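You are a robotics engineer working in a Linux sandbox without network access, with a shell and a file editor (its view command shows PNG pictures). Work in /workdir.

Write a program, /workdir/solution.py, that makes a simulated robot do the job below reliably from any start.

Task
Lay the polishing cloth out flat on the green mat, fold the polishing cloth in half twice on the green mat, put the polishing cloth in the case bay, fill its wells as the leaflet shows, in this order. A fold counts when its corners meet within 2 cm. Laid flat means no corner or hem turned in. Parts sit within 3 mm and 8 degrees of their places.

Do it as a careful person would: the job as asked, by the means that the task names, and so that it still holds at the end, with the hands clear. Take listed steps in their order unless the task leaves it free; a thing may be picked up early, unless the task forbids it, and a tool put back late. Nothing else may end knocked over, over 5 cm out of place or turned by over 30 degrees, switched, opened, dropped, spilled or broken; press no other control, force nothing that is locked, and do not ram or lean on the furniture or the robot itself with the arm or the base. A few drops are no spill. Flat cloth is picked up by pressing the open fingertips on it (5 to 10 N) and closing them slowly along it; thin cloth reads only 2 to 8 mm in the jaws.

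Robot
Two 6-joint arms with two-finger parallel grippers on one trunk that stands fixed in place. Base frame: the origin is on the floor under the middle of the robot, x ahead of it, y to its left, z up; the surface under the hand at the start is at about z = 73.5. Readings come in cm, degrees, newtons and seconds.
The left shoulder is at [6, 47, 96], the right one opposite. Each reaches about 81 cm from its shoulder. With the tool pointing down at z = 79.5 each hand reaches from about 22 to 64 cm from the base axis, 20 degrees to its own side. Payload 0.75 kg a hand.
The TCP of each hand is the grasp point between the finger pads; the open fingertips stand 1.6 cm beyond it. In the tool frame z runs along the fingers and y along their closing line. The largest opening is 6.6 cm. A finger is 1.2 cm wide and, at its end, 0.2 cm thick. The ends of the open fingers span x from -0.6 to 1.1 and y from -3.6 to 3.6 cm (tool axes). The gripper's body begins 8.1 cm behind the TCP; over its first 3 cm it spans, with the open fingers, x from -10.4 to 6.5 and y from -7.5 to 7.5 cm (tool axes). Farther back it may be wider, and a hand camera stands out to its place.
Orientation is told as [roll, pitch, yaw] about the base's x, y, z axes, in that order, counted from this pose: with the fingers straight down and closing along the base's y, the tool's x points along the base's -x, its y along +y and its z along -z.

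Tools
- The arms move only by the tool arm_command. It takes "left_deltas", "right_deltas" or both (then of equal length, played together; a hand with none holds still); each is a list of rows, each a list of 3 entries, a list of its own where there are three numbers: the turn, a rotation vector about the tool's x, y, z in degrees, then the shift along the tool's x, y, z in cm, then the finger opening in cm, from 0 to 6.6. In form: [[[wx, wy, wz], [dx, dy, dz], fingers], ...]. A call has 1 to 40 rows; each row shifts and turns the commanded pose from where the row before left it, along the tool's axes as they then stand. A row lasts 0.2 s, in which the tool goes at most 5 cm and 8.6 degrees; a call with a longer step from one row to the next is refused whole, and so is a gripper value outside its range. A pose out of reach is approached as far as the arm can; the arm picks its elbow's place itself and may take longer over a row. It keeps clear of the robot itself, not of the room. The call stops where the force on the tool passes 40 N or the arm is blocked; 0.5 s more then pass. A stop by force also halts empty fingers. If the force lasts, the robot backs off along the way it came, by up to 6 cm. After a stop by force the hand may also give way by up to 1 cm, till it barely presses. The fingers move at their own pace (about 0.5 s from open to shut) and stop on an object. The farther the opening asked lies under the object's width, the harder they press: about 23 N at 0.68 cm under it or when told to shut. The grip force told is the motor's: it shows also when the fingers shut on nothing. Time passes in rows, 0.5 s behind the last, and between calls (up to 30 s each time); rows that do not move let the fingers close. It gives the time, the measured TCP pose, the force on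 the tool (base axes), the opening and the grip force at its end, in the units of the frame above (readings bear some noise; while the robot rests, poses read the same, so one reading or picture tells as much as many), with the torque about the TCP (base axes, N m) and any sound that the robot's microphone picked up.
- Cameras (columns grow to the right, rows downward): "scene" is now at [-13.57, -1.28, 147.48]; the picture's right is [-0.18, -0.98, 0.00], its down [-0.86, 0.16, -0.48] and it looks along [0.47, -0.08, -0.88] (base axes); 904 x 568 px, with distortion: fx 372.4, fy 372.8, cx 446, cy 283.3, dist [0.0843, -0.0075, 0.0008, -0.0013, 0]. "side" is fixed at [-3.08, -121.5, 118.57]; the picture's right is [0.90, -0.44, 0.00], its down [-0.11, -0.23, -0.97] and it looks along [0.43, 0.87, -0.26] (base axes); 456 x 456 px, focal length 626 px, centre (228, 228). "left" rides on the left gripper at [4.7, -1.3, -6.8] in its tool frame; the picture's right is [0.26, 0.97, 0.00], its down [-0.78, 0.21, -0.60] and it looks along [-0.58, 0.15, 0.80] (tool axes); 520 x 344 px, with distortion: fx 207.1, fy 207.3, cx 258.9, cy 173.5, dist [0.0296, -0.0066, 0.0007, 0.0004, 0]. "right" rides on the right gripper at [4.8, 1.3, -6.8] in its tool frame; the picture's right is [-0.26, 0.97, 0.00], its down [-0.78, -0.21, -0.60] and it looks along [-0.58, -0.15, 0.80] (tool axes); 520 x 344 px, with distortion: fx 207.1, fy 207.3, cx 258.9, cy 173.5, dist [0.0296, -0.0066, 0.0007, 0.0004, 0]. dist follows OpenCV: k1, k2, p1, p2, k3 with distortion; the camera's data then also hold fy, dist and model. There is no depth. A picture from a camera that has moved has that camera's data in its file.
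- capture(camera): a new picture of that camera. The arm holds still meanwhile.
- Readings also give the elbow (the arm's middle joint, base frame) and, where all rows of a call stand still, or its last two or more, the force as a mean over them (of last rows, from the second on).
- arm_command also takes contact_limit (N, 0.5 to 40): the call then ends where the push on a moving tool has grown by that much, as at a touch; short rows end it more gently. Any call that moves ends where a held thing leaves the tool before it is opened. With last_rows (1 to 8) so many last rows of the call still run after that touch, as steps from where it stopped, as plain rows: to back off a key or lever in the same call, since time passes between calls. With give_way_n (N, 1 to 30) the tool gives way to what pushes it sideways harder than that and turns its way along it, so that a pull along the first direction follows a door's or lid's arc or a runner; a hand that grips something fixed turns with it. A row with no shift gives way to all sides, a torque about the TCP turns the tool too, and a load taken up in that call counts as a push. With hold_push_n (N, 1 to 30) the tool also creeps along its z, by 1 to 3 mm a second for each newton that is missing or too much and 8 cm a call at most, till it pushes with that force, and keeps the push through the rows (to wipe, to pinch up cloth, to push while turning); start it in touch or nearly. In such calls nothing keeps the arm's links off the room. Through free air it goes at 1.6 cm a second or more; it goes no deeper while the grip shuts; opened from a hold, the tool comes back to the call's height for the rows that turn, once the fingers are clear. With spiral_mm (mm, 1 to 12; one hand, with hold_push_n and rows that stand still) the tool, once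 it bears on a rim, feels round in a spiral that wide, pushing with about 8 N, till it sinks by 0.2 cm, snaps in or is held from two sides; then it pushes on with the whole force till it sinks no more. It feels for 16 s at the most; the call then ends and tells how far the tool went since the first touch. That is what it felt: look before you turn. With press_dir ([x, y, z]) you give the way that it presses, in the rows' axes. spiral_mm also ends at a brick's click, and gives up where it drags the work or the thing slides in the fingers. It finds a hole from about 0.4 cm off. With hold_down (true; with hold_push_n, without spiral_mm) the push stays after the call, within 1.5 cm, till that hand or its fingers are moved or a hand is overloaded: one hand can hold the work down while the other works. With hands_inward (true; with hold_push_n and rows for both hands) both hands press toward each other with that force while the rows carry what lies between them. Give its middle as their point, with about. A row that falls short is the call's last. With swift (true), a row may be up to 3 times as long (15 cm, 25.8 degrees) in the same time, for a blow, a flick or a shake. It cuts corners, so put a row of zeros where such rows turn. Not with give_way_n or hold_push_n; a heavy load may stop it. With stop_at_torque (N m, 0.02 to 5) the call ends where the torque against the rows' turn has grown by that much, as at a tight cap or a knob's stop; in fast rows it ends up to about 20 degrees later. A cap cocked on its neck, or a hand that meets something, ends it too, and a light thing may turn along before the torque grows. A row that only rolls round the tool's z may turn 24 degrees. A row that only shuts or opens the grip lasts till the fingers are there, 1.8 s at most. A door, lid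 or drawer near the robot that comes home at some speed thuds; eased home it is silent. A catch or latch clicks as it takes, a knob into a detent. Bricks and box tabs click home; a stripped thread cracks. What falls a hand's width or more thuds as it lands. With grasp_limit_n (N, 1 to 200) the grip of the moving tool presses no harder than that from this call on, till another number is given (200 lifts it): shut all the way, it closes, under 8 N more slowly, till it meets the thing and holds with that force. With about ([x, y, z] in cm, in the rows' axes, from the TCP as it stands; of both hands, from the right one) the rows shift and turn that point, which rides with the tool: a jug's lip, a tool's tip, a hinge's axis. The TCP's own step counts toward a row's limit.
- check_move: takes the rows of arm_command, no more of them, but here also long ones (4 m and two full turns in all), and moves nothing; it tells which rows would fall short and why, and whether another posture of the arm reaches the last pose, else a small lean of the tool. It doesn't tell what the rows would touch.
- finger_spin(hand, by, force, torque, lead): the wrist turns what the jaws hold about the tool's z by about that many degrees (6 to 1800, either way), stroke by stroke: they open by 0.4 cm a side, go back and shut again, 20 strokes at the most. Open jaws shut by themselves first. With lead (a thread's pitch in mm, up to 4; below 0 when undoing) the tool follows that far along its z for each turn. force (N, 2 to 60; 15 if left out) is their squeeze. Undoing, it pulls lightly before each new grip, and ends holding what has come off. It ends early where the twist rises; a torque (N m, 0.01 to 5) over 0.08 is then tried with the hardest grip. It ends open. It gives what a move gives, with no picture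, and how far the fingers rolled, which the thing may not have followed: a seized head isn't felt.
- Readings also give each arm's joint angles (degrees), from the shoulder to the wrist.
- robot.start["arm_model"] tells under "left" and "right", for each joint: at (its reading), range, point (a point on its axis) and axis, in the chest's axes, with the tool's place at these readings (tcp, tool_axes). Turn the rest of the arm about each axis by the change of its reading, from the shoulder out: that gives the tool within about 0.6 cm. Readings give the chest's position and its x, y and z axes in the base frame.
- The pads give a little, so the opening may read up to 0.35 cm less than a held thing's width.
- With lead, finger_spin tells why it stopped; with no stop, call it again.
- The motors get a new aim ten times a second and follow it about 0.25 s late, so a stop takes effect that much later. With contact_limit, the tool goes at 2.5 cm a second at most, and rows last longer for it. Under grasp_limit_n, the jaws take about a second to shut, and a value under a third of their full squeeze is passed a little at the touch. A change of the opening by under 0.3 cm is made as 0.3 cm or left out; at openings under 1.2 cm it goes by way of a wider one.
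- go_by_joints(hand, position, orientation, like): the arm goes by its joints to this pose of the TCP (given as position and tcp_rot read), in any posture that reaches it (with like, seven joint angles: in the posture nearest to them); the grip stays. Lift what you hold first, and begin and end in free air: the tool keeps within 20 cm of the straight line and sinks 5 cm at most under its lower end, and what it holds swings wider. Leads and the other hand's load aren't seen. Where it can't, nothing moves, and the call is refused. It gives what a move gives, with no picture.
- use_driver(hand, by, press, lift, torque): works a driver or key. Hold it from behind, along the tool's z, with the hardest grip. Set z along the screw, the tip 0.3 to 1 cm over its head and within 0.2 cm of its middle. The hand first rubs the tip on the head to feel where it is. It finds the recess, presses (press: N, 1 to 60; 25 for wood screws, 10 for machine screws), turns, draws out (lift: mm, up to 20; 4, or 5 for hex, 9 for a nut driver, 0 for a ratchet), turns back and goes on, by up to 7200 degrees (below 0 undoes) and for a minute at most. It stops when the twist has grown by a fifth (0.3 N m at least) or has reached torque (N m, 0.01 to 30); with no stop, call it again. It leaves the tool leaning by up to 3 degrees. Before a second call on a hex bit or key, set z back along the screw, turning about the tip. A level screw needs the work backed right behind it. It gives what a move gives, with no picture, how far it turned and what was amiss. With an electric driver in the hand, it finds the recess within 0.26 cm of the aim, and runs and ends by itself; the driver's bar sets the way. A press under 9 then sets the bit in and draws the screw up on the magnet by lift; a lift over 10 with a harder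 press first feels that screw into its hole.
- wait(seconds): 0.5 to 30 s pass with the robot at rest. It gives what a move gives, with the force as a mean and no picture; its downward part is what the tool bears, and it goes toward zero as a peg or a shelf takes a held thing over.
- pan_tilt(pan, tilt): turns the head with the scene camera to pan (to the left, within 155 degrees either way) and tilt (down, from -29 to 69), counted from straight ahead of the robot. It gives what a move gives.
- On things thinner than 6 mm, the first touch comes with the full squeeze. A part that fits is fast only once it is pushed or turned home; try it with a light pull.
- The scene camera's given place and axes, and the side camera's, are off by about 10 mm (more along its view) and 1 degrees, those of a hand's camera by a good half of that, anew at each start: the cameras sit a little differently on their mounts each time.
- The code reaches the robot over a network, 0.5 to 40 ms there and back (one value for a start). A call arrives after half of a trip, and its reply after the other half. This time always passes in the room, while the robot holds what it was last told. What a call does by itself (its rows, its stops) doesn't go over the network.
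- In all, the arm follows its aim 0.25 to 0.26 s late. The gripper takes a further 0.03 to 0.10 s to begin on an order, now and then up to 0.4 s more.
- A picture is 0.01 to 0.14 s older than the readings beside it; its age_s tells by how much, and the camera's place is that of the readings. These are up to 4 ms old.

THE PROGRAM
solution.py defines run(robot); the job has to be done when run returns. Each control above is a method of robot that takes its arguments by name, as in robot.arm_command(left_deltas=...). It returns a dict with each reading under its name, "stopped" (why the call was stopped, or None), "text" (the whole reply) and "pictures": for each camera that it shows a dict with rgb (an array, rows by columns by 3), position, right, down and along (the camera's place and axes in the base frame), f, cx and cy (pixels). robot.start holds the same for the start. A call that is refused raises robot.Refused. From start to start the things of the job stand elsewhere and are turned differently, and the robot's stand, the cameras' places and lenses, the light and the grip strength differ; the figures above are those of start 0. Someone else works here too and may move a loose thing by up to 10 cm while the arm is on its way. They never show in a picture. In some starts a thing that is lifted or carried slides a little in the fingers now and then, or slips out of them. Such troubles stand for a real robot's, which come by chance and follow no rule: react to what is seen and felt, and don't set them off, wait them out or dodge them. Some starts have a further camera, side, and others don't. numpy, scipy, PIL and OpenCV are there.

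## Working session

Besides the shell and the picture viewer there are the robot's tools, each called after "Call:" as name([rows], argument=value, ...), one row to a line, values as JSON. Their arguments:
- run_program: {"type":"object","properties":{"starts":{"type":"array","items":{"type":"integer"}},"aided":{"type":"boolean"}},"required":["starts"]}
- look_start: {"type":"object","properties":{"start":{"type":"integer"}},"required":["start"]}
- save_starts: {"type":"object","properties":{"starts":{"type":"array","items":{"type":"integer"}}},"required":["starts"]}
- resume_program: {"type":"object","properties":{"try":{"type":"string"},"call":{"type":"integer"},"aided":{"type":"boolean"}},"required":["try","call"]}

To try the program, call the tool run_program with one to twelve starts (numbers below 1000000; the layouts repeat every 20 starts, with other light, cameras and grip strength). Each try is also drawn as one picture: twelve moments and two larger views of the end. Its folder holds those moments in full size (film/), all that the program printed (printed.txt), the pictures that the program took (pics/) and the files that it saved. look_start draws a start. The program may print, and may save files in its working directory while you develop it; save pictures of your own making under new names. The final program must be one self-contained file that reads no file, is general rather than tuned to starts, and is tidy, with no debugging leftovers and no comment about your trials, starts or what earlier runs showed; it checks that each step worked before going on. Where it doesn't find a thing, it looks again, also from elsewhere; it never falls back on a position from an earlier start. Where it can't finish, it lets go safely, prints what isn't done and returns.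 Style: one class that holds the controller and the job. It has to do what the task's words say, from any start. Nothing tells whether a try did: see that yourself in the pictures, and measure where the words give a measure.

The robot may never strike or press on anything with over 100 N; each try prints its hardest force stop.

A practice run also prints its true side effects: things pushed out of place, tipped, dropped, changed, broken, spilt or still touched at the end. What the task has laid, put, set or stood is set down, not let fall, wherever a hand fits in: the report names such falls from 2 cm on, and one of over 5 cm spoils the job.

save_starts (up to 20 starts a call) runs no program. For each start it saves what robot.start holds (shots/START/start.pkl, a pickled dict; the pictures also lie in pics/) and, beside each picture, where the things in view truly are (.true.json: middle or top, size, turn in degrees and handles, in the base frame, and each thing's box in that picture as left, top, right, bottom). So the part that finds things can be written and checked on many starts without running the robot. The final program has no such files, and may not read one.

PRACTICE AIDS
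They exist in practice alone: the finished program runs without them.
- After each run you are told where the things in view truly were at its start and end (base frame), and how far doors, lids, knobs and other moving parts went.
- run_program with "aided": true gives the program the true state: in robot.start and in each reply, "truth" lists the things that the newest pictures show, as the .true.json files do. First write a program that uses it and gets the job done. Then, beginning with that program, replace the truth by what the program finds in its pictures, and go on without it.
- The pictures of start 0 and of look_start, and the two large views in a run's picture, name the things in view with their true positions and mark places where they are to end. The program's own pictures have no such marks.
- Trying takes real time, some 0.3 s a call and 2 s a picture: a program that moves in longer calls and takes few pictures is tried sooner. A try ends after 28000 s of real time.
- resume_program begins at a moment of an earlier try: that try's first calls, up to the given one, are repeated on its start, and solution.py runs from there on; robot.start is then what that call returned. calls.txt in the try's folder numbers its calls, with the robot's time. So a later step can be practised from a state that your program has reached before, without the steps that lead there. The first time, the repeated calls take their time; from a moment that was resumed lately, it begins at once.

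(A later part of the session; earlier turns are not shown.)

```bash
cd /workdir && cp src_108/45_flat.py src/45_flat.py && cp src_108/40_cloth_hand.py src/40_cloth_hand.py && cp src_108/30_cloth_sight.py src/30_cloth_sight.py && cat src/90_job.py src/40_cloth_hand.py src/30_cloth_sight.py
```

```text
    # ---------------------------------------------------------------- the job

    def is_strip(self, sight):
        """Whether the once folded cloth has the outline that it has where its corners meet."""
        width, length = sight["sides"]
        return (435 - 7 * self.lenience < sight["area"] < 456 + 4 * self.lenience
                and width < 15.75 + self.lenience / 4 and 29 < length < 31.2)

    def is_square(self, sight):
        """Whether the twice folded cloth lies on the mat with the outline that it has where its corners meet."""
        return (abs(sight["area"] - 227) < 16 + 3 * self.lenience and sight["sides"][1] < 16.2 + self.lenience / 4
                and self.overhang(sight) < 2)

    def is_in_bay(self, sight):
        if self.overhang(sight) < 2 or not self.survey():
            return False
        local = (sight["outline"] - self.bay()) @ self.case_axes
        self.trace("R in bay: area %.0f from %s to %s" % (sight["area"], local.min(0)[:2], local.max(0)[:2]), [])
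        return sight["area"] > 120 and np.percentile(np.abs(local[:, :2]).max(1), 90) < 10.4

    def corners_meet(self):
        """Whether a close look into the bay shows one square corner at the cloth's open end, and no layer set back."""
        point = self.in_case(0, 4, FLOOR_Z + 16)
        axes = self.leaning("right", point, 60)
        if axes is None:
            return False
        self.approach({"right": (point, axes)}, OPEN)
        camera = self.look("right")
        outline = self.cloth_outline(camera, self.bay(), FLOOR_Z + 0.4)
        if outline is None:
            return False
        sight = self.sight_of(outline)
        corner = self.box_corner(sight, 45)
        step = self.layer_step(camera, sight["outline"], 90 + wrap(heading(sight["box"][1] - sight["box"][0]), 90))
        self.trace("R neat? step %.2f angle %.0f blunt %.1f sides %s" % (step, corner["angle"], corner["blunt"], np.round(sight["sides"], 1)), [])
        self.last_camera = camera
        return step < 0.85 and corner["angle"] < 98 and corner["blunt"] < 0.8 and sight["sides"][1] < 16.5

    def attempt(self, step, *arguments):
        """Do one step with the cloth, lay down what is still held and look at the outcome."""
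        step(*arguments)
        self.put_down()
        return self.see_cloth()

    def fold_and_stow(self, sight):
        """Go on from the flat cloth for as long as each step comes out right; gives the last sight of it."""
        self.fold_heading = -90
        sight = self.attempt(self.fold_once, sight)
        if sight and self.is_strip(sight):
            sight = self.attempt(self.fold_again, sight)
        for bite in (2.0, 2.4, 2.8):
            if sight and self.is_square(sight):
                sight = self.attempt(self.stow_cloth, sight, bite)
        return sight

    def do_cloth(self):
        """Lay the cloth flat, fold it twice and stow it; a fold that is amiss is opened and made anew."""
        sight = None
        for count in range(ROUNDS):
            self.lenience = min(count // 2, 3)
            sight = self.lay_flat(self.unfold(sight) if sight else 0)
            self.done = STEPS[:1] if sight else []
            sight = sight and self.fold_and_stow(sight)
            if sight is None:
                return False
            if self.is_in_bay(sight):
                self.done.append(STEPS[2])
                if self.corners_meet():
                    self.done.append(STEPS[1])
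                    break
        return STEPS[2] in self.done

    def fill_well(self, name):
        """Take a part to its well and see that it stands in it; what goes wrong is tried again."""
        home, crooked = None, None
        for _ in range(6):
            if not (self.survey(crooked=crooked) and (name in self.places or self.look_round(name))):
                continue
            home = self.places[name][0] if home is None else home
            try:
                if self.take_part(name) and self.insert_part(name):
                    self.seated.append(name)
                    if not self.stands_crooked(name):
                        return True
                    crooked = self.seated.pop()
            finally:
                if self.held:
                    self.stand_back(name, home)
        return False

    def work(self):
        """Do the steps in their order, up to the first one that cannot be done."""
        self.park()
        if self.calibrate_head() and all(map(self.calibrate_arm, HANDS)) and self.survey() and self.do_cloth():
            self.done += ["seat the " + name for name in takewhile(self.fill_well, PARTS)]

    def run(self):
        """Do the job; however it ends, let go, draw the hands back and tell what is not done."""
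        try:
            self.work()
        except self.robot.Refused as refusal:
            print("The robot refused a call:", refusal)
        finally:
            self.put_down()
            self.park()
            missing = [step for step in STEPS if step not in self.done]
            print("Not done: " + "; ".join(missing) if missing else "All steps are done.")

    # ----------------------------------------------------- handling the cloth

    def surface(self, point):
        if np.abs((point - self.bay()) @ self.case_axes)[:2].max() < 10:
            return FLOOR_Z
        return MAT_Z if np.abs((point - self.mat) @ self.mat_axes)[:2].max() < MAT / 2 else TABLE_Z

    def corner_spot(self, hand, corner, inset, skew=0):
        """Where and how to pinch a corner with level fingertips, best across its middle line; or None."""
        point = corner["tip"] + toward(corner["yaw"]) * inset
        point = at_height(point, self.surface(point))
        x, y, _ = (corner["tip"] - self.mat) @ self.mat_axes
        if x < 0.7 - TABLE_EDGE or y > TABLE_END - 0.7:
            return None
        out = self.bearing(hand, point)
        options = []
        for change in range(-180, 180, 10):
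            yaw = corner["yaw"] + skew + change
            if abs(wrap(yaw - out)) > 130:
                continue
            way = np.sign(np.cos(np.radians(yaw - out)))
            for lean in range(0, 39 if way > 0 else 31, 2):
                if self.reaches(hand, point - UP * 1.2, tool_axes(yaw, lean * way)):
                    if min(self.clearance(point, tool_axes(yaw, lean * way), opening) for opening in (1, OPEN)) > 0.8:
                        options.append((lean / 2 + abs(wrap(change, 180)) + abs(wrap(yaw - out)) / 20, yaw, lean * way))
                    break
        return (point, tool_axes(*min(options)[1:])) if options else None

    def pressing_step(self, hand, point):
        """How far the command sinks for a few newtons more; the arm is softer farther out."""
        return np.clip(0.45 * (norm((point - self.shoulder[hand])[:2]) / 50) ** 2, 0.18, 0.45)

    def press(self, points, force, rise=9):
        """Sink the fingertips from just over {hand: point} till the force has risen and reads force, friction included."""
        free = {h: self.reading[h + "_ft_force"][2] for h in points}
        steps = {h: self.pressing_step(h, points[h]) for h in points}
        sunk = dict.fromkeys(points, 0)
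        while steps:
            before, way = {h: self.pose(h)[0] - points[h] for h in steps}, {}
            for h, off in before.items():
                step = steps[h] * (1.6 if off[2] > 0.9 and self.reading[h + "_ft_force"][2] - free[h] < 5 else 1)
                sunk[h] += step
                way[h] = (self.aim(h)[0] - UP * step - at_height(off, 0) * 0.6 * (off[2] > 0.6), self.aim(h)[1], None)
            self.play(self.route([way]))
            for h, off in before.items():
                read, height = self.reading[h + "_ft_force"][2], self.pose(h)[0][2] - points[h][2]
                stalled = off[2] - height < steps[h] / 2
                if read > max(force, free[h] + rise * (1 + 0.55 * (not stalled) + 0.8 * (height > 0.55))) or sunk[h] > 3.2:
                    del steps[h]

    def touch_down(self, spots, force=11):
        """Bring the fingertips down on {hand: (point, axes)} and press them on."""
        sinking, free = dict(spots), None
        for height in (3.2, 2.4, 1.8, 1.3):
            self.steer({h: (point + UP * height, axes) for h, (point, axes) in sinking.items()})
            free = free or {h: self.reading[h + "_ft_force"][2] for h in spots}
            sinking = {h: spot for h, spot in sinking.items() if self.reading[h + "_ft_force"][2] - free[h] < 16}
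            if not sinking:
                return
        self.press({h: point for h, (point, _) in sinking.items()}, force)

    def slide(self, goals):
        """Slide the pressing fingertips over the table to {hand: point}."""
        starts = {h: (self.pose(h)[0], *self.aim(h)) for h in goals}
        ways = {h: at_height(goals[h] - starts[h][0], 0) for h in goals}
        log = []
        for _ in range(30):
            rests = {h: at_height(goals[h] - self.pose(h)[0], 0) for h in goals}
            rests = {h: rest for h, rest in rests.items() if rest @ unit(ways[h]) > 0.15}
            log.append("/".join("%.1f,%.0f" % (norm(rest), self.reading[h + "_ft_force"][2]) for h, rest in rests.items()))
            if not rests:
                break
            most = max(map(norm, rests.values()))
            share, way = np.clip(0.7, 0.3 / most, 3 / most), {}
            for h, rest in rests.items():
                start, aimed, axes = starts[h]
                gone = at_height(self.pose(h)[0] - start, 0)
                drift = gone - unit(ways[h]) * (gone @ unit(ways[h]))
                point = at_height(self.aim(h)[0] + rest * share - drift * 0.5, self.pose(h)[0][2] + aimed[2] - start[2])
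                way[h] = (point, axes, None)
            if not self.play(self.route([way], 1)):
                break
        self.trace("slid " + " ".join(log), goals)

    def lift_off(self, *hands):
        """Take the sideways push off the pressing fingertips, then lift them."""
        ends = {h: (self.pose(h)[0], *self.aim(h)) for h in hands}
        self.play(self.route([{h: (at_height(end, aimed[2]), axes, None) for h, (end, aimed, axes) in ends.items()},
                              {h: (end + UP * 3.5, axes, None) for h, (end, _, axes) in ends.items()}], 0.9))

    def peek(self, tag):
        pass

    def holds_all(self):
        return all(map(self.holds, HANDS))

    def correct_touch(self, spots, tolerance):
        """Set pressing fingertips down anew where they have missed {hand: (point, axes)}."""
        for _ in range(2):
            misses = {h: at_height(spots[h][0] - self.pose(h)[0], 0) for h in spots}
            aims = {h: self.aim(h) for h in spots if norm(misses[h]) > tolerance}
            self.trace("miss %s" % [m[:2].round(2) for m in misses.values()], [])
            if not aims:
                return
            self.play(self.route([{h: (point + misses[h] * share + UP * lift, axes, None) for h, (point, axes) in aims.items()}
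                                  for share, lift in ((0, 2.6), (1, 2.6), (1, 0))], 0.7))

    def pinch(self, spots, force, tolerance=0.6):
        """Press the open fingers on {hand: (point, axes)}, shut them and lift a little; True if all hold."""
        self.touch_down(spots, force)
        self.correct_touch(spots, tolerance)
        light = {h: point for h, (point, _) in spots.items() if self.reading[h + "_ft_force"][2] < force - 1}
        self.press(light, force, 0)
        self.trace("down off %s" % [(self.pose(h)[0] - spots[h][0]).round(2) for h in spots], spots)
        self.peek("down")
        if any(norm(self.pose(h)[0] - spots[h][0]) > 3.5 for h in spots):
            self.lift_off(*spots)
            return False
        eased = {h: (self.aim(h)[0] + UP * 0.6 * self.pressing_step(h, spots[h][0]), self.aim(h)[1], 0) for h in spots}
        if not self.play(self.route([eased, eased])):
            self.press({h: point for h, (point, _) in spots.items()}, force)
            self.grip({h: [0, 0] for h in spots})
        self.play(self.route([{h: (point + UP * 2.6, axes, 0) for h, (point, axes) in spots.items()}], 0.8))
        self.grip({h: [0] for h in spots})
        self.trace("pinch", spots)
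        self.peek("up")
        return all(map(self.holds, spots))

    def corner_spots(self, corners, inset, skew=0):
        """Spots for pinching {hand: corner} with the grippers clear of each other, or None."""
        spots = {h: self.corner_spot(h, corner, inset, skew) for h, corner in corners.items()}
        if None in spots.values():
            return None
        return spots if self.hands_apart(*(spots.get(h, self.pose(h)) for h in HANDS)) > 2 else None

    def take_corners(self, told, inset=INSET):
        """Pinch {hand: corner} and lift them a little; False if one cannot be had.

        Close to its tip a pinch takes all layers of a corner, farther in only the top one. A hand's camera can
        mistake a raised fold for the corner, so every other try goes by the place told where the two differ much.
        """
        self.tried = self.tried[-6:] + [c["tip"] for c in told.values()]
        doubts, corners = {h: self.own_doubt(told[h]) for h in told}, told
        for more, skew, wary in ((0, 0, False), (0.3, 0, True), (0.5, 40, False), (0.8, -40, True)):
            spots = self.corner_spots(corners, inset + more, skew)
            if spots is None:
                return False
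            self.approach({h: (point + UP * 4.5, axes) for h, (point, axes) in spots.items()}, OPEN)
            corners = {h: self.corner_from_hand(h, told[h]) for h in corners}
            if None in corners.values():
                return False
            corners = {h: told[h] if wary and norm(c["tip"] - told[h]["tip"]) > 1.8 else c for h, c in corners.items()}
            spots = self.corner_spots(corners, inset + more, skew) or spots
            for h in spots:
                self.grip_turn[h] = yaw_of(spots[h][1]) - corners[h]["yaw"]
                self.grip_doubt[h] = min(self.own_doubt(corners[h]), doubts[h])
            self.approach({h: (point + UP * 4, axes) for h, (point, axes) in spots.items()}, 4.6 + 2 * more)
            if self.pinch(spots, 12.5):
                return True
            corners = {h: corners[h] for h in corners if not self.holds(h)}
        return False

    def held_station(self, hand, point, inward, least=0):
        """The station at which the held corner's middle line points inward, as far as the wrist turns."""
        yaw, out = self.station(hand)[1], self.bearing(hand, point)
        return point, np.clip(yaw + wrap(inward + self.grip_turn[hand] - yaw), out - 140, out + 140), least

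    def let_go(self, *hands, opening=5.5, away=0):
        """Open the fingers, shift them by away and lift them off the cloth."""
        self.let_go_at = [(self.pose(h)[0], self.grip_doubt[h]) for h in hands if self.holds(h)]
        self.grip({h: np.minimum([2, 4, 5.5, 5.5], opening) for h in hands})
        aims = {h: self.aim(h) for h in hands}
        self.play(self.route([{h: (point + away + UP * z, axes, None) for h, (point, axes) in aims.items()}
                              for z in (0, 5.5)], 1.7))

    def put_down(self):
        """Lower whatever the hands still hold of the cloth onto the mat, and let go."""
        holding = list(filter(self.holds, HANDS))
        if any(p[2] > MAT_Z + 6 or p[0] < self.mat[0] - TABLE_EDGE + 2 for p, _ in map(self.pose, holding)):
            holding = holding[:1]
            self.grip({OTHER[holding[0]]: [3, OPEN, OPEN]})
            self.park(OTHER[holding[0]])
            self.drag(holding[0], True)
        if holding:
            self.play(self.route([{h: (at_height(self.aim(h)[0], MAT_Z + 0.5), self.aim(h)[1], None) for h in holding}], 1.5))
            self.let_go(*holding)

    def hand_gap(self):
        return norm(self.pose("left")[0] - self.pose("right")[0])

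    def draw_taut(self, stations_at, span, most, lag):
        """Part the hands till the cloth between them holds them back by lag; gives the span that it allows."""
        while span < most and self.carry([stations_at(span)], 1) and span - self.hand_gap() < lag and self.holds_all():
            span += 0.7 if span - self.hand_gap() > lag - 0.7 or 26 < span < 33 else 1.3
        return self.hand_gap() - 0.3

    def trace(self, tag, hands):
        pass

    # ------------------------------------------------------ seeing the cloth

    def behind_fingers(self, camera):
        """The pixels of a hand's picture that its fingers cover."""
        point, axes = self.pose_behind(camera)
        gap = self.reading[camera["name"] + "_opening"] / 2
        shape = np.array([[x, gap + y, z] for xs, ys, z in (((-0.6, 0.6), (-0.1, 0.3), 0.1), ((-2.4, 1.7), (0, 2.4), -5))
                          for x in xs for y in ys])
        covered = np.zeros(camera["rgb"].shape[:2], np.uint8)
        for side in (1, -1):
            pixels = self.project(camera, point + (shape * vec(1, side, 1)) @ axes.T)
            cv2.fillConvexPoly(covered, cv2.convexHull(np.clip(pixels, -999, 1999).astype(np.int32)), 1)
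        return covered

    def cloth_outline(self, camera, centre=None, z=MAT_Z + 0.1):
        """The cloth's outline from above, anticlockwise in steps of 0.2, and which of it is in plain view.

        With a centre, only the part near it. None if no cloth shows.
        """
        if centre is None:
            cell, (x, y) = 0.125, np.meshgrid(np.arange(-30, 32, 0.125), np.arange(-24, 52, 0.125))
        else:
            middle = (centre - self.mat) @ self.mat_axes
            cell, (x, y) = 0.06, np.meshgrid(*(middle[i] + np.arange(-11, 11, 0.06) for i in (0, 1)))
        ground = np.stack([x, y, np.full_like(x, z - MAT_Z)], -1) @ self.mat_axes.T + self.mat
        pixels = self.project(camera, ground)
        rgb = cv2.GaussianBlur(self.sample(camera["rgb"], pixels), (0, 0), 1)
        plain = 1 - (self.behind_fingers(camera) if camera["name"] in HANDS else 0 * camera["rgb"][..., 0])
        plain = (self.sample(plain.astype(np.float32), pixels) > 0.99).astype(np.uint8)
        red, blue = self.chroma(rgb)
        over_mat = np.maximum(abs(x), abs(y)) < MAT / 2 - 0.6
        mask = np.where(over_mat, (red > 0.06) & (rgb[..., 0] > 35), (red > 0.29) & (red - blue > 0.62)) & plain
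        mask = cv2.morphologyEx(mask, cv2.MORPH_CLOSE, np.ones((5, 5), np.uint8))
        outlines = cv2.findContours(mask, cv2.RETR_EXTERNAL, cv2.CHAIN_APPROX_NONE)[0]
        outline = max(outlines, key=cv2.contourArea, default=None)
        if outline is None or cv2.contourArea(outline) * cell ** 2 < (60 if centre is None else 6):
            return None
        if cv2.contourArea(outline, oriented=True) < 0:
            outline = outline[::-1]
        cells = outline[:, 0, 1], outline[:, 0, 0]
        plain = cv2.erode(plain, np.ones((7, 7), np.uint8), borderValue=0)[cells]
        points = sum(np.roll(ground[cells], shift, 0) for shift in (-2, -1, 0, 1, 2)) / 5
        length = np.r_[0, np.cumsum(norm(np.roll(points, -1, 0) - points))]
        stations = np.arange(0, length[-1], 0.2)
        points = np.stack([np.interp(stations, length[:-1], points[:, i]) for i in range(3)], -1)
        return points, np.interp(stations, length[:-1], plain) > 0.9

    @staticmethod
    def corners_of(outline):
        """The outline's corners: tip, inward heading, angle, blunt (tip to outline) and both straight runs."""
        points, plain = outline
        ahead, behind = (unit(np.roll(points, shift, 0) - points) for shift in (-12, 12))
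        sharp = np.where(np.cross(ahead, behind)[:, 2] > 0, (ahead * behind).sum(1), -1)
        peaks = sharp >= np.max([np.roll(sharp, shift) for shift in range(-10, 11)], 0)
        corners = []
        for i in np.flatnonzero(peaks & (sharp > -0.75) & plain):
            lines = []
            for way in (1, -1):
                run = (i + way * np.arange(4, 160)) % len(points)
                near = points[run[:15]][plain[run[:15]]]
                if len(near) < 7:
                    break
                along = np.linalg.svd(near - near.mean(0))[2][0]
                along = along * np.sign(along @ (near[-1] - near[0]))
                off = np.abs(np.cross(along, points[run] - near.mean(0))[:, 2])
                bent = np.flatnonzero(off > 0.25 + 0.016 * np.arange(len(run)))
                lines.append((near.mean(0), along, 0.2 * (4 + (bent[0] if len(bent) else len(run)))))
            if len(lines) < 2 or lines[0][1] @ lines[1][1] < -0.95:
                continue
            (a, u, run_ahead), (b, v, run_behind) = lines
            tip = a + u * np.cross(b - a, v)[2] / np.cross(u, v)[2] if u @ v < 0.95 else points[i] - u
            blunt = norm(points - tip).min()
            corners.append({"tip": tip if blunt < 0.8 else points[i], "yaw": heading(u + v), "blunt": blunt,
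                            "angle": np.degrees(np.arccos(u @ v)), "runs": (run_ahead, run_behind)})
        return corners

    @staticmethod
    def corner_doubt(corner):
        """How unlike a true corner of the cloth this is; under 1 it is a good one."""
        return (abs(corner["angle"] - 88) / 25 + max(0, corner["blunt"] - 0.3) / 0.4
                + max(0, 6 - min(corner["runs"])) / 4 + max(0, 12 - max(corner["runs"])) / 20)

    def sight_of(self, outline):
        """The cloth's outline, its corners (the best first), its area and its enclosing box."""
        flat = outline[0][:, :2].astype(np.float32)
        box = cv2.minAreaRect(flat)
        return {"outline": outline[0], "corners": sorted(self.corners_of(outline), key=self.corner_doubt),
                "area": cv2.contourArea(flat), "sides": sorted(box[1]),
                "box": np.array([at_height(p, MAT_Z) for p in cv2.boxPoints(box)])}

    def see_cloth(self):
        """The sight of the cloth round the mat or else in the bay; None if it does not show."""
        for camera in self.scene_views():
            outline = self.cloth_outline(camera) or self.cloth_outline(camera, self.bay(), FLOOR_Z + 0.6)
            sight = outline and self.sight_of(outline)
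            if sight and sight["area"] > 60:
                return sight
        return None

    def layer_step(self, camera, outline, way):
        """How plainly the hem of an upper layer shows, in percent, inside the edge that faces the heading way."""
        inside = np.zeros(camera["rgb"].shape[:2], np.float32)
        cv2.fillPoly(inside, [self.project(camera, outline).round().astype(np.int32)], 1)
        middle, steps = outline.mean(0), []
        band = grid(3.5, 9, 0.1).reshape(-1, 71, 3) + vec(((outline - middle) @ toward(way)).max() - 2.5, 0, 0)
        for slant in range(-12, 13, 4):
            pixels = self.project(camera, middle + band @ turn(UP * (way + slant)).T)
            light = np.log(self.sample(camera["rgb"], pixels) @ vec(1, 0.5, 0) + 5)
            shown = cv2.erode(1.0 * (self.sample(inside, pixels) > 0.99), np.ones((9, 9)))
            fine, broad = (cv2.GaussianBlur(light * shown, (0, 0), width, sigmaY=1)
                           / (cv2.GaussianBlur(shown, (0, 0), width, sigmaY=1) + 1e-6) for width in (0.8, 2.5))
            steps.append(np.abs(cv2.blur((fine - broad) * shown, (1, 50))).max())
        return 100 * max(steps)

    def box_corner(self, sight, way):
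        """The cloth's corner that lies farthest along the heading way; its doubt is high if it is amiss."""
        ideal = max(sight["box"], key=lambda p: p @ toward(way))
        corner = min(sight["corners"], key=lambda c: norm(c["tip"] - ideal), default=None)
        if corner is None or norm(corner["tip"] - ideal) > 4:
            return {"tip": ideal, "yaw": way + 180, "blunt": 4, "angle": 90, "runs": (0, 0)}
        return corner

    def overhang(self, sight):
        return np.abs((sight["outline"] - self.mat) @ self.mat_axes)[:, :2].max() - MAT / 2

    def corner_from_hand(self, hand, corner):
        """The same corner as the hand's camera shows it, or None if the cloth's edge is not there."""
        outline = self.cloth_outline(self.look_placed(hand), corner["tip"])
        if outline is None:
            return None

        def unlike(other):
            return norm(other["tip"] - corner["tip"]) / 3 + abs(wrap(other["yaw"] - corner["yaw"])) / 60

        best = min(self.corners_of(outline), key=unlike, default=None)
        if best and unlike(best) < 1.3:
            return best
        near = outline[0][outline[1] & (norm(outline[0] - corner["tip"]) < 3.5)]
        return dict(corner, tip=near[(near @ toward(corner["yaw"])).argmin()]) if len(near) else None
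```

```bash
cd /workdir && cat src/45_flat.py; cat tmp/exp_f.py; cat tmp/exp_d.py; cat tmp/exp_k.py
```

```text
    # ----------------------------------------------------- laying it out flat

    def laying_line(self):
        """The y at which to lay the cloth, and the x up to which the hands then reach its far corners."""
        def rated(y):
            spot = self.corner_spot("right", {"tip": vec(self.mat[0] - 15.5, y - 15.5, MAT_Z), "yaw": 45}, INSET)
            x = self.farthest_hem(y)
            return (abs(y - self.mat[1]) + 4 * max(0, self.mat[0] + 12.5 - x)
                    + (20 if spot is None else abs(wrap(yaw_of(spot[1]) - 45, 180)) / 10)), y, x

        self.line = self.line or min(map(rated, self.mat[1] + np.arange(-2.4, 2.5, 0.8)))[1:]
        return self.line

    def farthest_hem(self, y):
        """The x up to which both hands can stroke out the far corners of a cloth whose middle is at y."""
        for x in self.mat[0] + np.arange(13, -2, -0.5):
            points = {h: vec(x - 0.9, y + SIDE[h] * (CLOTH / 2 - 0.9), MAT_Z) for h in HANDS}
            if all(self.stroke_between(h, point, point) for h, point in points.items()):
                break
        return x

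    def square_corners(self, sight):
        """The corners of a cloth that lies about square: far left, near left, near right, far right."""
        return [self.box_corner(sight, way) for way in (45, 135, 225, 315)]

    def is_flat(self, sight, lenience=0):
        corners = self.square_corners(sight)
        tips = np.array([c["tip"] for c in corners])
        hems = norm(tips - np.roll(tips, 1, 0))
        self.trace("flat? area %.0f hems %s angles %s blunt %s over %.1f" % (sight["area"], hems.round(1), np.round([c["angle"] for c in corners]), np.round([c["blunt"] for c in corners], 1), self.overhang(sight)), [])
        return (sight["area"] > 862 - 15 * lenience and hems.min() > 28.5 - lenience / 2
                and all(60 < c["angle"] < 105 and c["blunt"] < 0.8 + lenience / 4 for c in corners)
                and self.overhang(sight) < 0.6 + lenience and abs(wrap(heading(tips[0] - tips[1]))) < 15)

    def is_nearly_flat(self, sight, pulled):
        """Whether pulling the far corners would do: they lie a little short, or the whole cloth lies too near."""
        corners = self.square_corners(sight)
        tips = np.array([c["tip"] for c in corners])
        hanging = tips[:, 0] < self.mat[0] - TABLE_EDGE + 1.5
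        if hanging.any() and sight["area"] > max(600, 0.74 * np.prod(sight["sides"])):
            return True
        return (sight["area"] > (0.85 * np.prod(sight["sides"]) if hanging.any() else 740)
                and norm(tips - np.roll(tips, 1, 0))[[0, 2]].min() > 24.5
                and tips[[0, 3], 0].min() > min(self.mat[0] + 3.5, self.laying_line()[1] - 5)
                and all(hanging[i] or self.corner_doubt(corners[i]) < 1.5 for i in (1, 2))
                and all(self.own_doubt(c) < 2.5 and not (pulled and c["angle"] > 105) for c in corners[::3]))

    def held_doubts(self, corner):
        """The doubts with which this corner was taken, if a hand has just let go of it."""
        return [doubt for point, doubt in self.let_go_at if norm((corner["tip"] - point)[:2]) < 3.2]

    def tries_at(self, corner):
        return sum(norm(corner["tip"] - tip) < 1.5 for tip in self.tried)

    def own_doubt(self, corner):
        """Like corner_doubt, but a good corner stays trusted however the fingers have bent it."""
        return min([self.corner_doubt(corner), 4] + [max(doubt, 0.9) for doubt in self.held_doubts(corner)])

    def drawing_goal(self):
        return vec(np.clip(self.mat[0] - 13, 34, 39), np.clip(self.mat[1] - 12, -5, 4), MAT_Z)

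    def drag(self, hand, lift):
        """Bring the held corner down at the drawing goal, so that the cloth trails behind it.

        With lift, the cloth is first hung up and taken out over the mat.
        """
        goal = self.drawing_goal()
        if lift:
            point, yaw, _ = self.station(hand)
            run = self.on_mat(11, TABLE_END - 3) - goal if hand == "left" else vec(17, 14, 0)
            height = 36 if hand == "left" else 42
            tops = [goal + UP * height + run * share for share in np.arange(1, 0, -0.1)]
            top = next((p for p in tops if self.leaning(hand, p + toward(45) * 2, yaw, 30) is not None), tops[-1])
            self.carry([{hand: (at_height(point, MAT_Z + height), yaw, 0)}, {hand: (top, yaw, 30)}])
        back = heading(self.aim(hand)[0] - goal)
        self.carry([{hand: self.held_station(hand, at_height(goal + toward(back) * gap, z), back)}
                    for gap, z in ((6, MAT_Z + 3), (2.5, MAT_Z + 0.8), (0, MAT_Z + 0.3))])
        self.trace("dragged", [hand])

    def draw_out(self, sight):
        """Draw the cloth across the mat by one corner, which straightens the hems that meet there.

        Best is a corner that points at the goal from afar, since the rest then stays behind and opens out.
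        """
        goal = self.drawing_goal()

        def must_lift(hand, corner):
            way = corner["tip"] - goal
            return hand == "right" or norm(way) < 12 or abs(wrap(heading(way) - corner["yaw"])) > 110

        def cost(option):
            hand, c = option
            place = 5 if must_lift(hand, c) else max(0, (c["tip"] - goal) @ vec(1, 0.8, 0) - 14) / 6
            return min(self.corner_doubt(c), 4) + (hand == "right") + 3 * self.tries_at(c) + place

        options = [(h, c) for c in sight["corners"] for h in HANDS if self.corner_spot(h, c, INSET)]
        if not options or self.surface(sight["outline"].mean(0)) == FLOOR_Z:
            return self.open_square(sight)
        hand, corner = min(options, key=cost)
        self.trace("draw out %s" % (corner["tip"] - self.mat), [])
        if self.take_corners({hand: corner}):
            self.drag(hand, must_lift(hand, corner))

    def hem_to_take(self, sight, wish, weight):
        """The two corners that look most like the ends of one hem: (cost, corners, way); or None.

        The way is 1 where the cloth lies ahead of that hem and -1 where behind; one against the wish costs weight.
        """
        options = []
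        for left, right in permutations(sight["corners"], 2):
            hem = left["tip"] - right["tip"]
            if norm(hem) < 16 or abs(wrap(heading(hem) - 90)) > 75:
                continue
            line = right["tip"] + hem * np.linspace(0.1, 0.9, 9)[:, None]
            astray = norm(line[:, None] - sight["outline"]).min(1).max()
            way = -np.sign(np.cross(hem, sight["outline"].mean(0) - right["tip"])[2])
            cost = (sum(self.own_doubt(c) + 2 * self.tries_at(c) for c in (left, right)) + astray / 4
                    + max((28.5 - norm(hem)) / 3, min((norm(hem) - 29.5) * 1.2, 5), 0) + weight * (way != wish)
                    + 1.5 * (not self.held_doubts(left) + self.held_doubts(right)))
            options.append((cost, {"left": left, "right": right}, way))
        options.sort(key=lambda option: option[0])
        return next((option for option in options if self.corner_spots(option[1], TIP_INSET)), None)

    def hem_stations(self, x, y, height, span, way, least=0):
        """Both hands on a hem that lies across at x, with the cloth toward way (1 ahead, -1 behind).

        A span wider than a hem reaches out to the left, away from the parts.
        """
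        y += max(0, span - CLOTH) / 2
        return {h: self.held_station(h, vec(x, y + SIDE[h] * span / 2, MAT_Z + height), -SIDE[h] * (90 - 45 * way),
                                     least) for h in HANDS}

    def laying_path(self, span, way):
        """The stations that lay the cloth down from its hanging height, trailing toward way; or None.

        Trailing behind, it is let down beside the table and drawn up over the edge, which smooths it. Trailing
        ahead, it is swung out and drawn a long way, which unrolls whatever is turned under.
        """
        (y, farthest), height, x = self.laying_line(), CLOTH + 4 + 1.5 * way, self.mat[0]
        far, brink = min(x + 10.5, farthest - 2), x - TABLE_EDGE - 4
        nearest = next(at for at in np.arange(TRUNK_X + 1, x, 0.5)
                       if all(self.leaning(h, vec(at - 0.5, y + SIDE[h] * 14, MAT_Z + 1)) is not None for h in HANDS))
        for short in np.arange(0, 15, 0.5):
            if way < 0:
                steps = ((x - 14, height, 25), (brink, height, 10), (brink, 20, 0), (brink + 12, 10, 0),
                         (far - short - 9, 3.5, 0), (far - short + 0.3, 1.8, 0), (far - short, 0.3, 0))
            else:
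                out = x + 15 - short
                near = max(nearest, brink + 6.5 - 2 * max(0, short - 1.5))
                steps = ((out - 12, height, 25), (out, height, 25), (out - 10, 26, 20), (near + 8, 10, 0),
                         (near + 2, 4, 0), (near, 1.2, 0))
            path = [self.hem_stations(at, y, z, span, way, lean) for at, z, lean in steps]
            if self.ways_along(path[:2], 1) and self.ways_along(path[-2:], 1) and self.ways_along(path, 2):
                return path
        return None

    def lay_out(self, corners, way):
        """Hang the cloth from two corners and lay it down trailing toward way; gives the way it was laid, or 0.

        Where they prove not to be the ends of a hem, it is drawn over the table's edge to bare true corners.
        """
        path = self.take_corners(corners, TIP_INSET) and self.laying_path(CLOTH - 1, way)
        if not path:
            return 0
        x, y, height = (path[0]["left"][0] + path[0]["right"][0]) / 2 - UP * (MAT_Z - 0.5)
        lifted = {h: (point + UP * 4, yaw, lean) for h, (point, yaw, lean) in zip(HANDS, map(self.station, HANDS))}
        gap = min(self.hand_gap() - 0.5, 25.5)
        if not (self.carry([lifted, self.hem_stations(x, y, CLOTH - 7, min(gap, 24), way, 25)], 3.5)
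                and self.carry([self.hem_stations(x, y, height, gap, way, 25)], 1.4)):
            return 0
        span = self.draw_taut(lambda span: self.hem_stations(x, y, height, span, way, 25), gap + 1, 41.5, 3.45 + 0.35 * way)
        self.trace("hang %.1f way %d" % (span, way), HANDS)
        way = way if 25 < span < 31.5 else -1
        path = self.holds_all() and self.laying_path(span + 0.8, way)
        legs = path and (((path[:3], 3), (path[3:], 2.2)) if way < 0 else ((path[:1], 1), (path[1:3], 4.6), (path[3:], 2.2)))
        if not (legs and all(self.carry(*leg) and self.holds_all() for leg in legs)):
            return 0
        self.trace("laid", HANDS)
        self.let_go(*HANDS, opening=3.6)
        return way

    def stroke_between(self, hand, start, end):
        """How the shut fingertips can stroke the mat from start to end: (start, axes, end); or None."""
        far = max(start, end, key=lambda p: norm(p - self.shoulder[hand])) - UP * 1.2
        out = self.bearing(hand, far)
        for change in sorted(range(-90, 91, 30), key=abs):
            leaning = [turn(toward(out - 90) * lean) @ tool_axes(out + change) for lean in range(0, 47, 3)]
            leaning = [axes for axes in leaning if self.reaches(hand, far, axes, 1.5)]
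            axes = next((axes for margin in (4, 2.5, 1.5) for axes in leaning if self.reaches(hand, far, axes, margin)), None)
            if axes is not None and min(self.clearance(p, axes, 0) for p in (start, end)) > 0.8:
                return start + UP * (0.1 + 0.49 * np.sin(np.radians(lean_of(axes)))), axes, end
        return None

    def corner_stroke(self, hand, corner, near, goal):
        """The stroke (start, axes, end) that brings a far corner to goal; None if there is none.

        Where the corner is out of reach, the fingertips push it ahead from a place on the side hem toward near.
        """
        inward = toward(-135 * SIDE[hand]) * 1.3
        for back, short in [(0, 0), (0, 0.4), (0, 0.8)] + [(back, 0.4) for back in np.arange(1.5, 20, 1.5)]:
            aside = vec(0, -SIDE[hand] * min(back / 10, 0.7), 0)
            start = inward + aside + unit(near - corner["tip"]) * back if back else toward(corner["yaw"]) * 1.3
            stroke = self.stroke_between(hand, at_height(corner["tip"] + start, MAT_Z),
                                         goal + inward + aside - vec(back + short, 0, 0))
            if stroke is not None:
                return stroke
        return None

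    def stroke(self, plan):
        """Press the shut fingertips on the cloth and slide them along {hand: (start, axes, end)}."""
        self.approach({h: (point + UP * 4.5, axes) for h, (point, axes, _) in plan.items()}, 0)
        self.touch_down({h: plan[h][:2] for h in plan})
        self.correct_touch({h: plan[h][:2] for h in plan}, 0.45)
        self.slide({h: plan[h][2] for h in plan})
        self.lift_off(*plan)

    def stroke_corners(self, corners, stroke_for):
        """Look closely at {hand: corner}, then stroke each as stroke_for(hand, corner) plans it."""
        plan = {h: stroke_for(h, corners[h]) for h in HANDS}
        if None in plan.values():
            return
        self.approach({h: (point + UP * 6, axes) for h, (point, axes, _) in plan.items()}, OPEN)
        corners = {h: self.corner_from_hand(h, corners[h]) for h in HANDS}
        if None not in corners.values():
            plan = {h: stroke_for(h, corners[h]) or plan[h] for h in HANDS}
            self.trace("strokes %s" % [((p - self.mat)[:2].round(1), (e - self.mat)[:2].round(1)) for p, _, e in plan.values()], [])
            self.stroke(plan)

    def pull_corners(self, sight):
        """Stroke the far corners out to where they belong, which draws the whole cloth onto the mat.

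        Where that is out of reach, corners that have just been let go are first smoothed as far as the hands get.
        """
        far_left, near_left, near_right, far_right = self.square_corners(sight)
        near = {"left": near_left["tip"], "right": near_right["tip"]}
        middle = vec(np.clip(max(tip[0] for tip in near.values()) + CLOTH + 0.2, self.mat[0] + 12.4, self.mat[0] + 17),
                     np.clip((near["left"] + near["right"])[1] / 2, self.mat[1] - 2.4, self.mat[1] + 2), MAT_Z)
        if self.held_doubts(far_right) and self.laying_line()[1] < self.mat[0] + 12:
            middle[:2] = self.laying_line()[::-1]
        self.let_go_at = []
        corners = {h: dict(corner, tip=min(sight["outline"], key=lambda p: norm(p - corner["tip"])))
                   for h, corner in zip(HANDS, (far_left, far_right))}
        self.stroke_corners(corners, lambda h, corner: self.corner_stroke(
            h, corner, near[h], middle + vec(0, SIDE[h] * (CLOTH / 2 + 0.1), 0)))

    def is_rucked(self, sight):
        """Whether the far corners have been pushed far enough, but the near ones have followed too far."""
        tips = np.array([corner["tip"] for corner in self.square_corners(sight)]) - self.mat
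        return (self.laying_line()[1] < self.mat[0] + 12 and tips[::3, 0].min() > 11
                and norm(tips[::3] - tips[1:3]).min() < CLOTH - 1.4)

    def draw_back(self, sight):
        """Stroke the near corners back, which takes the ruck out."""
        far_left, near_left, near_right, far_right = self.square_corners(sight)
        goals = {"left": far_left["tip"] - vec(CLOTH, 0, 0), "right": far_right["tip"] - vec(CLOTH, 0, 0)}
        self.stroke_corners({"left": near_left, "right": near_right}, lambda h, corner: self.stroke_between(
            h, *(at_height(tip + toward(-45 * SIDE[h]) * 1.8, MAT_Z) for tip in (corner["tip"], goals[h]))))

    def spread_sides(self, sight):
        """Stroke the side hems apart a little behind the far corners, which opens the pleats left by the fingers."""
        far_left, near_left, near_right, far_right = (corner["tip"] for corner in self.square_corners(sight))
        across = unit(near_left - near_right)

        def strokes(edges):
            plan = {}
            for h, edge in edges.items():
                start = at_height(edge - across * SIDE[h] * 1.3, MAT_Z)
                end = start + across * (((near_left + near_right) / 2 - start) @ across + SIDE[h] * (CLOTH / 2 - 0.9))
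                plan[h] = self.stroke_between(h, start, end)
            return None if None in plan.values() else plan

        places = [{"left": far_left + unit(near_left - far_left) * back, "right": far_right + unit(near_right - far_right) * back}
                  for back in (6, 7.5, 4.5, 9, 11)]
        edges = next(filter(strokes, places), None)
        if edges is None:
            return
        self.approach({h: (point + UP * 6, axes) for h, (point, axes, _) in strokes(edges).items()}, OPEN)
        found = {h: self.edge_near(self.look_placed(h), edges[h], -across * SIDE[h]) for h in HANDS}
        if all(edge is not None for edge in found.values()):
            plan = strokes(found) or strokes(edges)
            if plan:
                self.trace("spread %s" % [((p - self.mat)[:2].round(1), (e - self.mat)[:2].round(1)) for p, _, e in plan.values()], [])
                self.stroke(plan)

    def open_strip(self, sight):
        """Stroke a once folded cloth's upper corners back and lay it out by the lower ones; gives as lay_out does."""
        corners = {h: self.box_corner(sight, 45 * SIDE[h]) for h in HANDS}
        plan = {h: self.stroke_between(h, *(at_height(corners[h]["tip"] + toward(-135 * SIDE[h]) * inset, MAT_Z)
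                                            for inset in (3, 6.8))) for h in HANDS}
        if None not in plan.values():
            self.stroke(plan)
        return self.lay_out(corners, -1)

    def open_square(self, sight):
        """Hang a twice folded cloth up, best by the top layer of its open corner, and draw it out."""
        corners = sorted((self.box_corner(sight, self.fold_heading + way) for way in (135, 225, 45, 315)), key=self.tries_at)
        for corner, inset, hand in product(corners, (2.3, 3.5, 5, 8, 11), HANDS):
            if all(self.corner_spot(hand, corner, inset + more) for more in (0, 0.8)):
                if self.take_corners({hand: corner}, inset):
                    self.drag(hand, True)
                return

    def unfold(self, sight):
        """Open a cloth that lies folded; gives the way that it was laid out, or 0."""
        laid = 0
        if sight["area"] < 330:
            self.open_square(sight)
        elif sight["sides"][0] < 19.5 and np.ptp(sight["outline"][:, 0]) < 21:
            laid = self.open_strip(sight)
        self.put_down()
        return laid

    def smooth(self, laid, lenience):
        """Stroke the cloth for as long as it is nearly flat and gains by it; gives (the last sight, whether to stop there)."""
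        scores, pulls = [], 0
        while True:
            sight = self.see_cloth()
            if sight is None or self.is_flat(sight, min(lenience + max(0, pulls - 1) / 2, 1.5)):
                return sight, True
            scores.append(sight["area"] - 15 * max(0, self.overhang(sight)))
            if sum(np.diff(scores) < 8) > 2 or len(scores) > 8 or not self.is_nearly_flat(sight, pulls):
                return sight, False
            if laid and min(c["angle"] for c in self.square_corners(sight)[::3]) < 77:
                laid = 0
                self.spread_sides(sight)
            elif self.is_rucked(sight):
                self.draw_back(sight)
            else:
                pulls += 1
                self.pull_corners(sight)

    def lay_flat(self, laid):
        """Lay the cloth out till it is seen to lie flat on the mat; gives that sight, or None.

        laid is the way that it has just been laid out, or 0.
        """
        ways = [laid]
        for attempt in range(LAYINGS):
            sight, over = self.smooth(ways[-1], attempt // 4 / 2)
            if over:
                return sight
            hem = self.hem_to_take(sight, -ways[-1] or -1, 6 if ways[-1] else 2)
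            self.trace("hem %s" % (hem and (round(hem[0], 1), hem[2]),), [])
            if hem and hem[0] < (13 if self.tried else 2.5) and ways[-2:] != [hem[2]] * 2:
                ways.append(self.lay_out(*hem[1:]))
            else:
                ways.append(0)
                self.draw_out(sight)
            self.put_down()
        return None
exec(open('/workdir/tmp/exp_d.py').read().split('class Y')[0])
class Z(X):
    LIMIT=640
    met=0
    def draw_back(s,sight): print('R back'); return super().draw_back(sight)
    def corners_meet(s):
        s.met+=1; return super().corners_meet() and not (START in (662,668) and s.met==1 and s.robot.clock<400)
    def survey(s,held=None,crooked=None):
        r=super().survey(held,crooked)
        todo=[n for n in PARTS if n not in s.seated]
        if s.done and STEPS[2] in s.done and todo and todo[0]==list(PARTS)[START%7] and not held and not crooked and START%2==0: s.hidden=s.places.pop(todo[0],None)
        return r
    def look_round(s,name):
        r=super().look_round(name); h=getattr(s,'hidden',None); print('R round',name,r,r and h and (s.places[name][0]-h[0]).round(1)); return r
def run(robot):
    s=Dev(robot); s.__class__=Z
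    try: s.run()
    except Timeout: print('R timeout')
    except Exception: print(traceback.format_exc())
    finally: s.held=None; s.look_away()
import sys; sys.path.insert(0,'/workdir')
from dev import *
from dev import print
import traceback
class Timeout(Exception): pass
class X(Dev):
    LIMIT=720
    across=0
    def see_cloth(s):
        if s.robot.clock>s.LIMIT: raise Timeout()
        s.sight=super().see_cloth(); return s.sight
    def is_flat(s,sight,lenience=0):
        r=super().is_flat(sight,lenience)
        if r: report(s,'flat@%.0f'%s.robot.clock,sight)
        return r
    def trace(s,tag,hands):
        super().trace(tag,hands)
        if tag.startswith('hang '): s.span=tag.split()[1]
        if tag=='pinch': s.ops='/'.join('%.2f'%s.reading[h+'_opening'] for h in hands)
    def draw_out(s,sight): print('R draw'); return super().draw_out(sight)
    def open_strip(s,sight): print('R unfold-strip'); return super().open_strip(sight)
    def open_square(s,sight): s.ops='-'; super().open_square(sight); print('R unfold-square',s.ops,'@%.0f'%s.robot.clock)
    def lay_out(s,c,way): s.span='-'; r=super().lay_out(c,way); print('R',('AB'[int(r>0)] if r else 'AB'[int(way>0)]+'-fail')+'@%.0f%s/%s'%(s.robot.clock,'(b)' if r and r!=way else '',s.span)); return r
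    def spread_sides(s,sight): print('R spread'); return super().spread_sides(sight)
    def pull_corners(s,sight): print('R pull'); return super().pull_corners(sight)
    def attempt(s,step,*a):
        res=[]; s.ops='-'; n=step.__name__; limit,s.LIMIT=s.LIMIT,1e9 if n!='fold_once' else s.LIMIT
        r=super().attempt(lambda *x:res.append(step(*x)),*a); s.LIMIT=limit; c=s.corners()
        sp='' if c is None or n=='fold_once' or r is None or r['area']>330 else 'SP %.2f'%norm(c[:,None]-c[None]).max()
        print('R',n,res[0],s.ops,r and 'a%.0f %s'%(r['area'],np.round(r['sides'],1)),sp,'@%.0f #%d'%(s.robot.clock,s.k-1))
        if c is None or r is None: return r
        if n=='fold_once': c=c[np.argsort(c[:,1])]; print('fold1 gaps',norm(c[0]-c[1]).round(1),norm(c[2]-c[3]).round(1))
        if n=='fold_again' and res[0]: d=(c-c.mean(0))@turn(UP*s.across); print('square along',d[:,0].round(1),'out',d[:,1].round(1))
        return r
    def corners_meet(s):
        r=super().corners_meet(); save_pic(s,s.last_camera,'bay%02d'%s.k); print('R MEET',r); return r
    def release_part(s):
        super().release_part(); cam=s.look('right')
        pickle.dump((s.name,dict(cam,rgb=np.clip(cam['rgb'],0,255).astype(np.uint8)),{k:v for k,v in s.__dict__.items() if k not in('robot','last_camera','sight','scene_cam') and not callable(v)},s.robot.truth),open(f'rel_{len(glob.glob("rel_*.pkl")):02d}.pkl','wb'))
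    def fill_well(s,name):
        s.name=name; s.LIMIT=1e9; t=s.robot.clock; r=super().fill_well(name); s.park(); cam=s.snap(name)
        ts=[t for t in s.robot.truth or [] if t['name']==(name if 'filter' not in name else 'colour filter')]
        tt=min(ts,key=lambda t:norm((np.array(t['centre'])+s.offset()-s.seat(name))[:2])) if ts else None
        print('R part',name,r,'%.0fs'%(s.robot.clock-t),'true foot',tt and (tt['foot_top_z'][0],tt['tilt']))
        return r
class Y(X):
    def corners_meet(s): return super().corners_meet() and START%2==1 and s.robot.clock<420
def run(robot):
    s=Dev(robot); s.__class__=Y
    try: s.work()
    except Timeout: print('R timeout')
    except Exception: print(traceback.format_exc())
    finally: s.held=None; s.look_away()
exec(open('/workdir/tmp/exp_d.py').read().split('class Y')[0])
VAR={}
class Z(X):
    LIMIT=215
    def rel(s,c,origin=None):
        if c is None: return None
        c=c[s.order]; return (c-(at_height(c.mean(0),MAT_Z) if origin is None else origin)).round(1).tolist()
    def trace(s,tag,hands):
        if tag=='pinch' and getattr(s,'inF2',0): print('R p',*['%s%.2f'%(h[0],s.reading[h+'_opening']) for h in hands])
        super().trace(tag,hands)
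    def peek(s,tag):
        if not getattr(s,'inF2',0): return
        far=max(HANDS,key=lambda h:s.pose(h)[0][0])
        if tag=='up': s.shot(far,'%d %s up %.2f'%(START,far[0],s.reading[far+'_opening']),half=150); save_pic(s,s.look(far),'up%d'%s.robot.n)
        if tag=='hung':
            print('TRUE hung',s.rel(truth(s),s.pose(far)[0]),'span %.1f'%s.hand_gap()); s.side('hung%d'%s.k)
            for h in HANDS: s.shot(h,'%s hung %.2f'%(h[0],s.reading[h+'_opening']),half=170)
        if tag=='laid': view(s,'scene','laid',s.pose(far)[0]+vec(-6,6,0),14); print('TRUE laid',s.rel(s.corners()))
    def do_cloth(s):
        s.__dict__.update(VAR.get(START,{}))
        sight=s.lay_flat(0); s.LIMIT=1e9; s.fold_heading=-90; sight=s.attempt(s.fold_once,sight); s.inF2=1
        c=s.corners(); o=np.argsort(c[:,1]); s.order=np.r_[o[:2][np.argsort(c[o[:2],2])],o[2:][np.argsort(c[o[2:],2])]]; print('TRUE strip',s.rel(c))
        print('R var',*VAR.get(START,{}).values(),'gaps %.1f %.1f'%(norm(c[o[0]]-c[o[1]]),norm(c[o[2]]-c[o[3]])))
        if 415<sight['area']<465: sight=s.attempt(s.fold_again,sight); print('TRUE end',s.rel(s.corners())); view(s,'scene','end',sight['outline'].mean(0),11)
        s.inF2=0
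        for bite in (2.0,2.4):
            if 190<sight['area']<275 and s.overhang(sight)<2: sight=s.attempt(s.stow_cloth,sight,bite); print('TRUE bay',s.rel(s.corners())); view(s,'scene','bay',sight['outline'].mean(0),11)
        s.is_in_bay(sight) and s.corners_meet()
        return False
def run(robot):
    s=Dev(robot); s.__class__=Z
    try: s.work()
    except Timeout: print('R timeout')
    except Exception: print(traceback.format_exc())
    finally: s.held=None; s.look_away()
```

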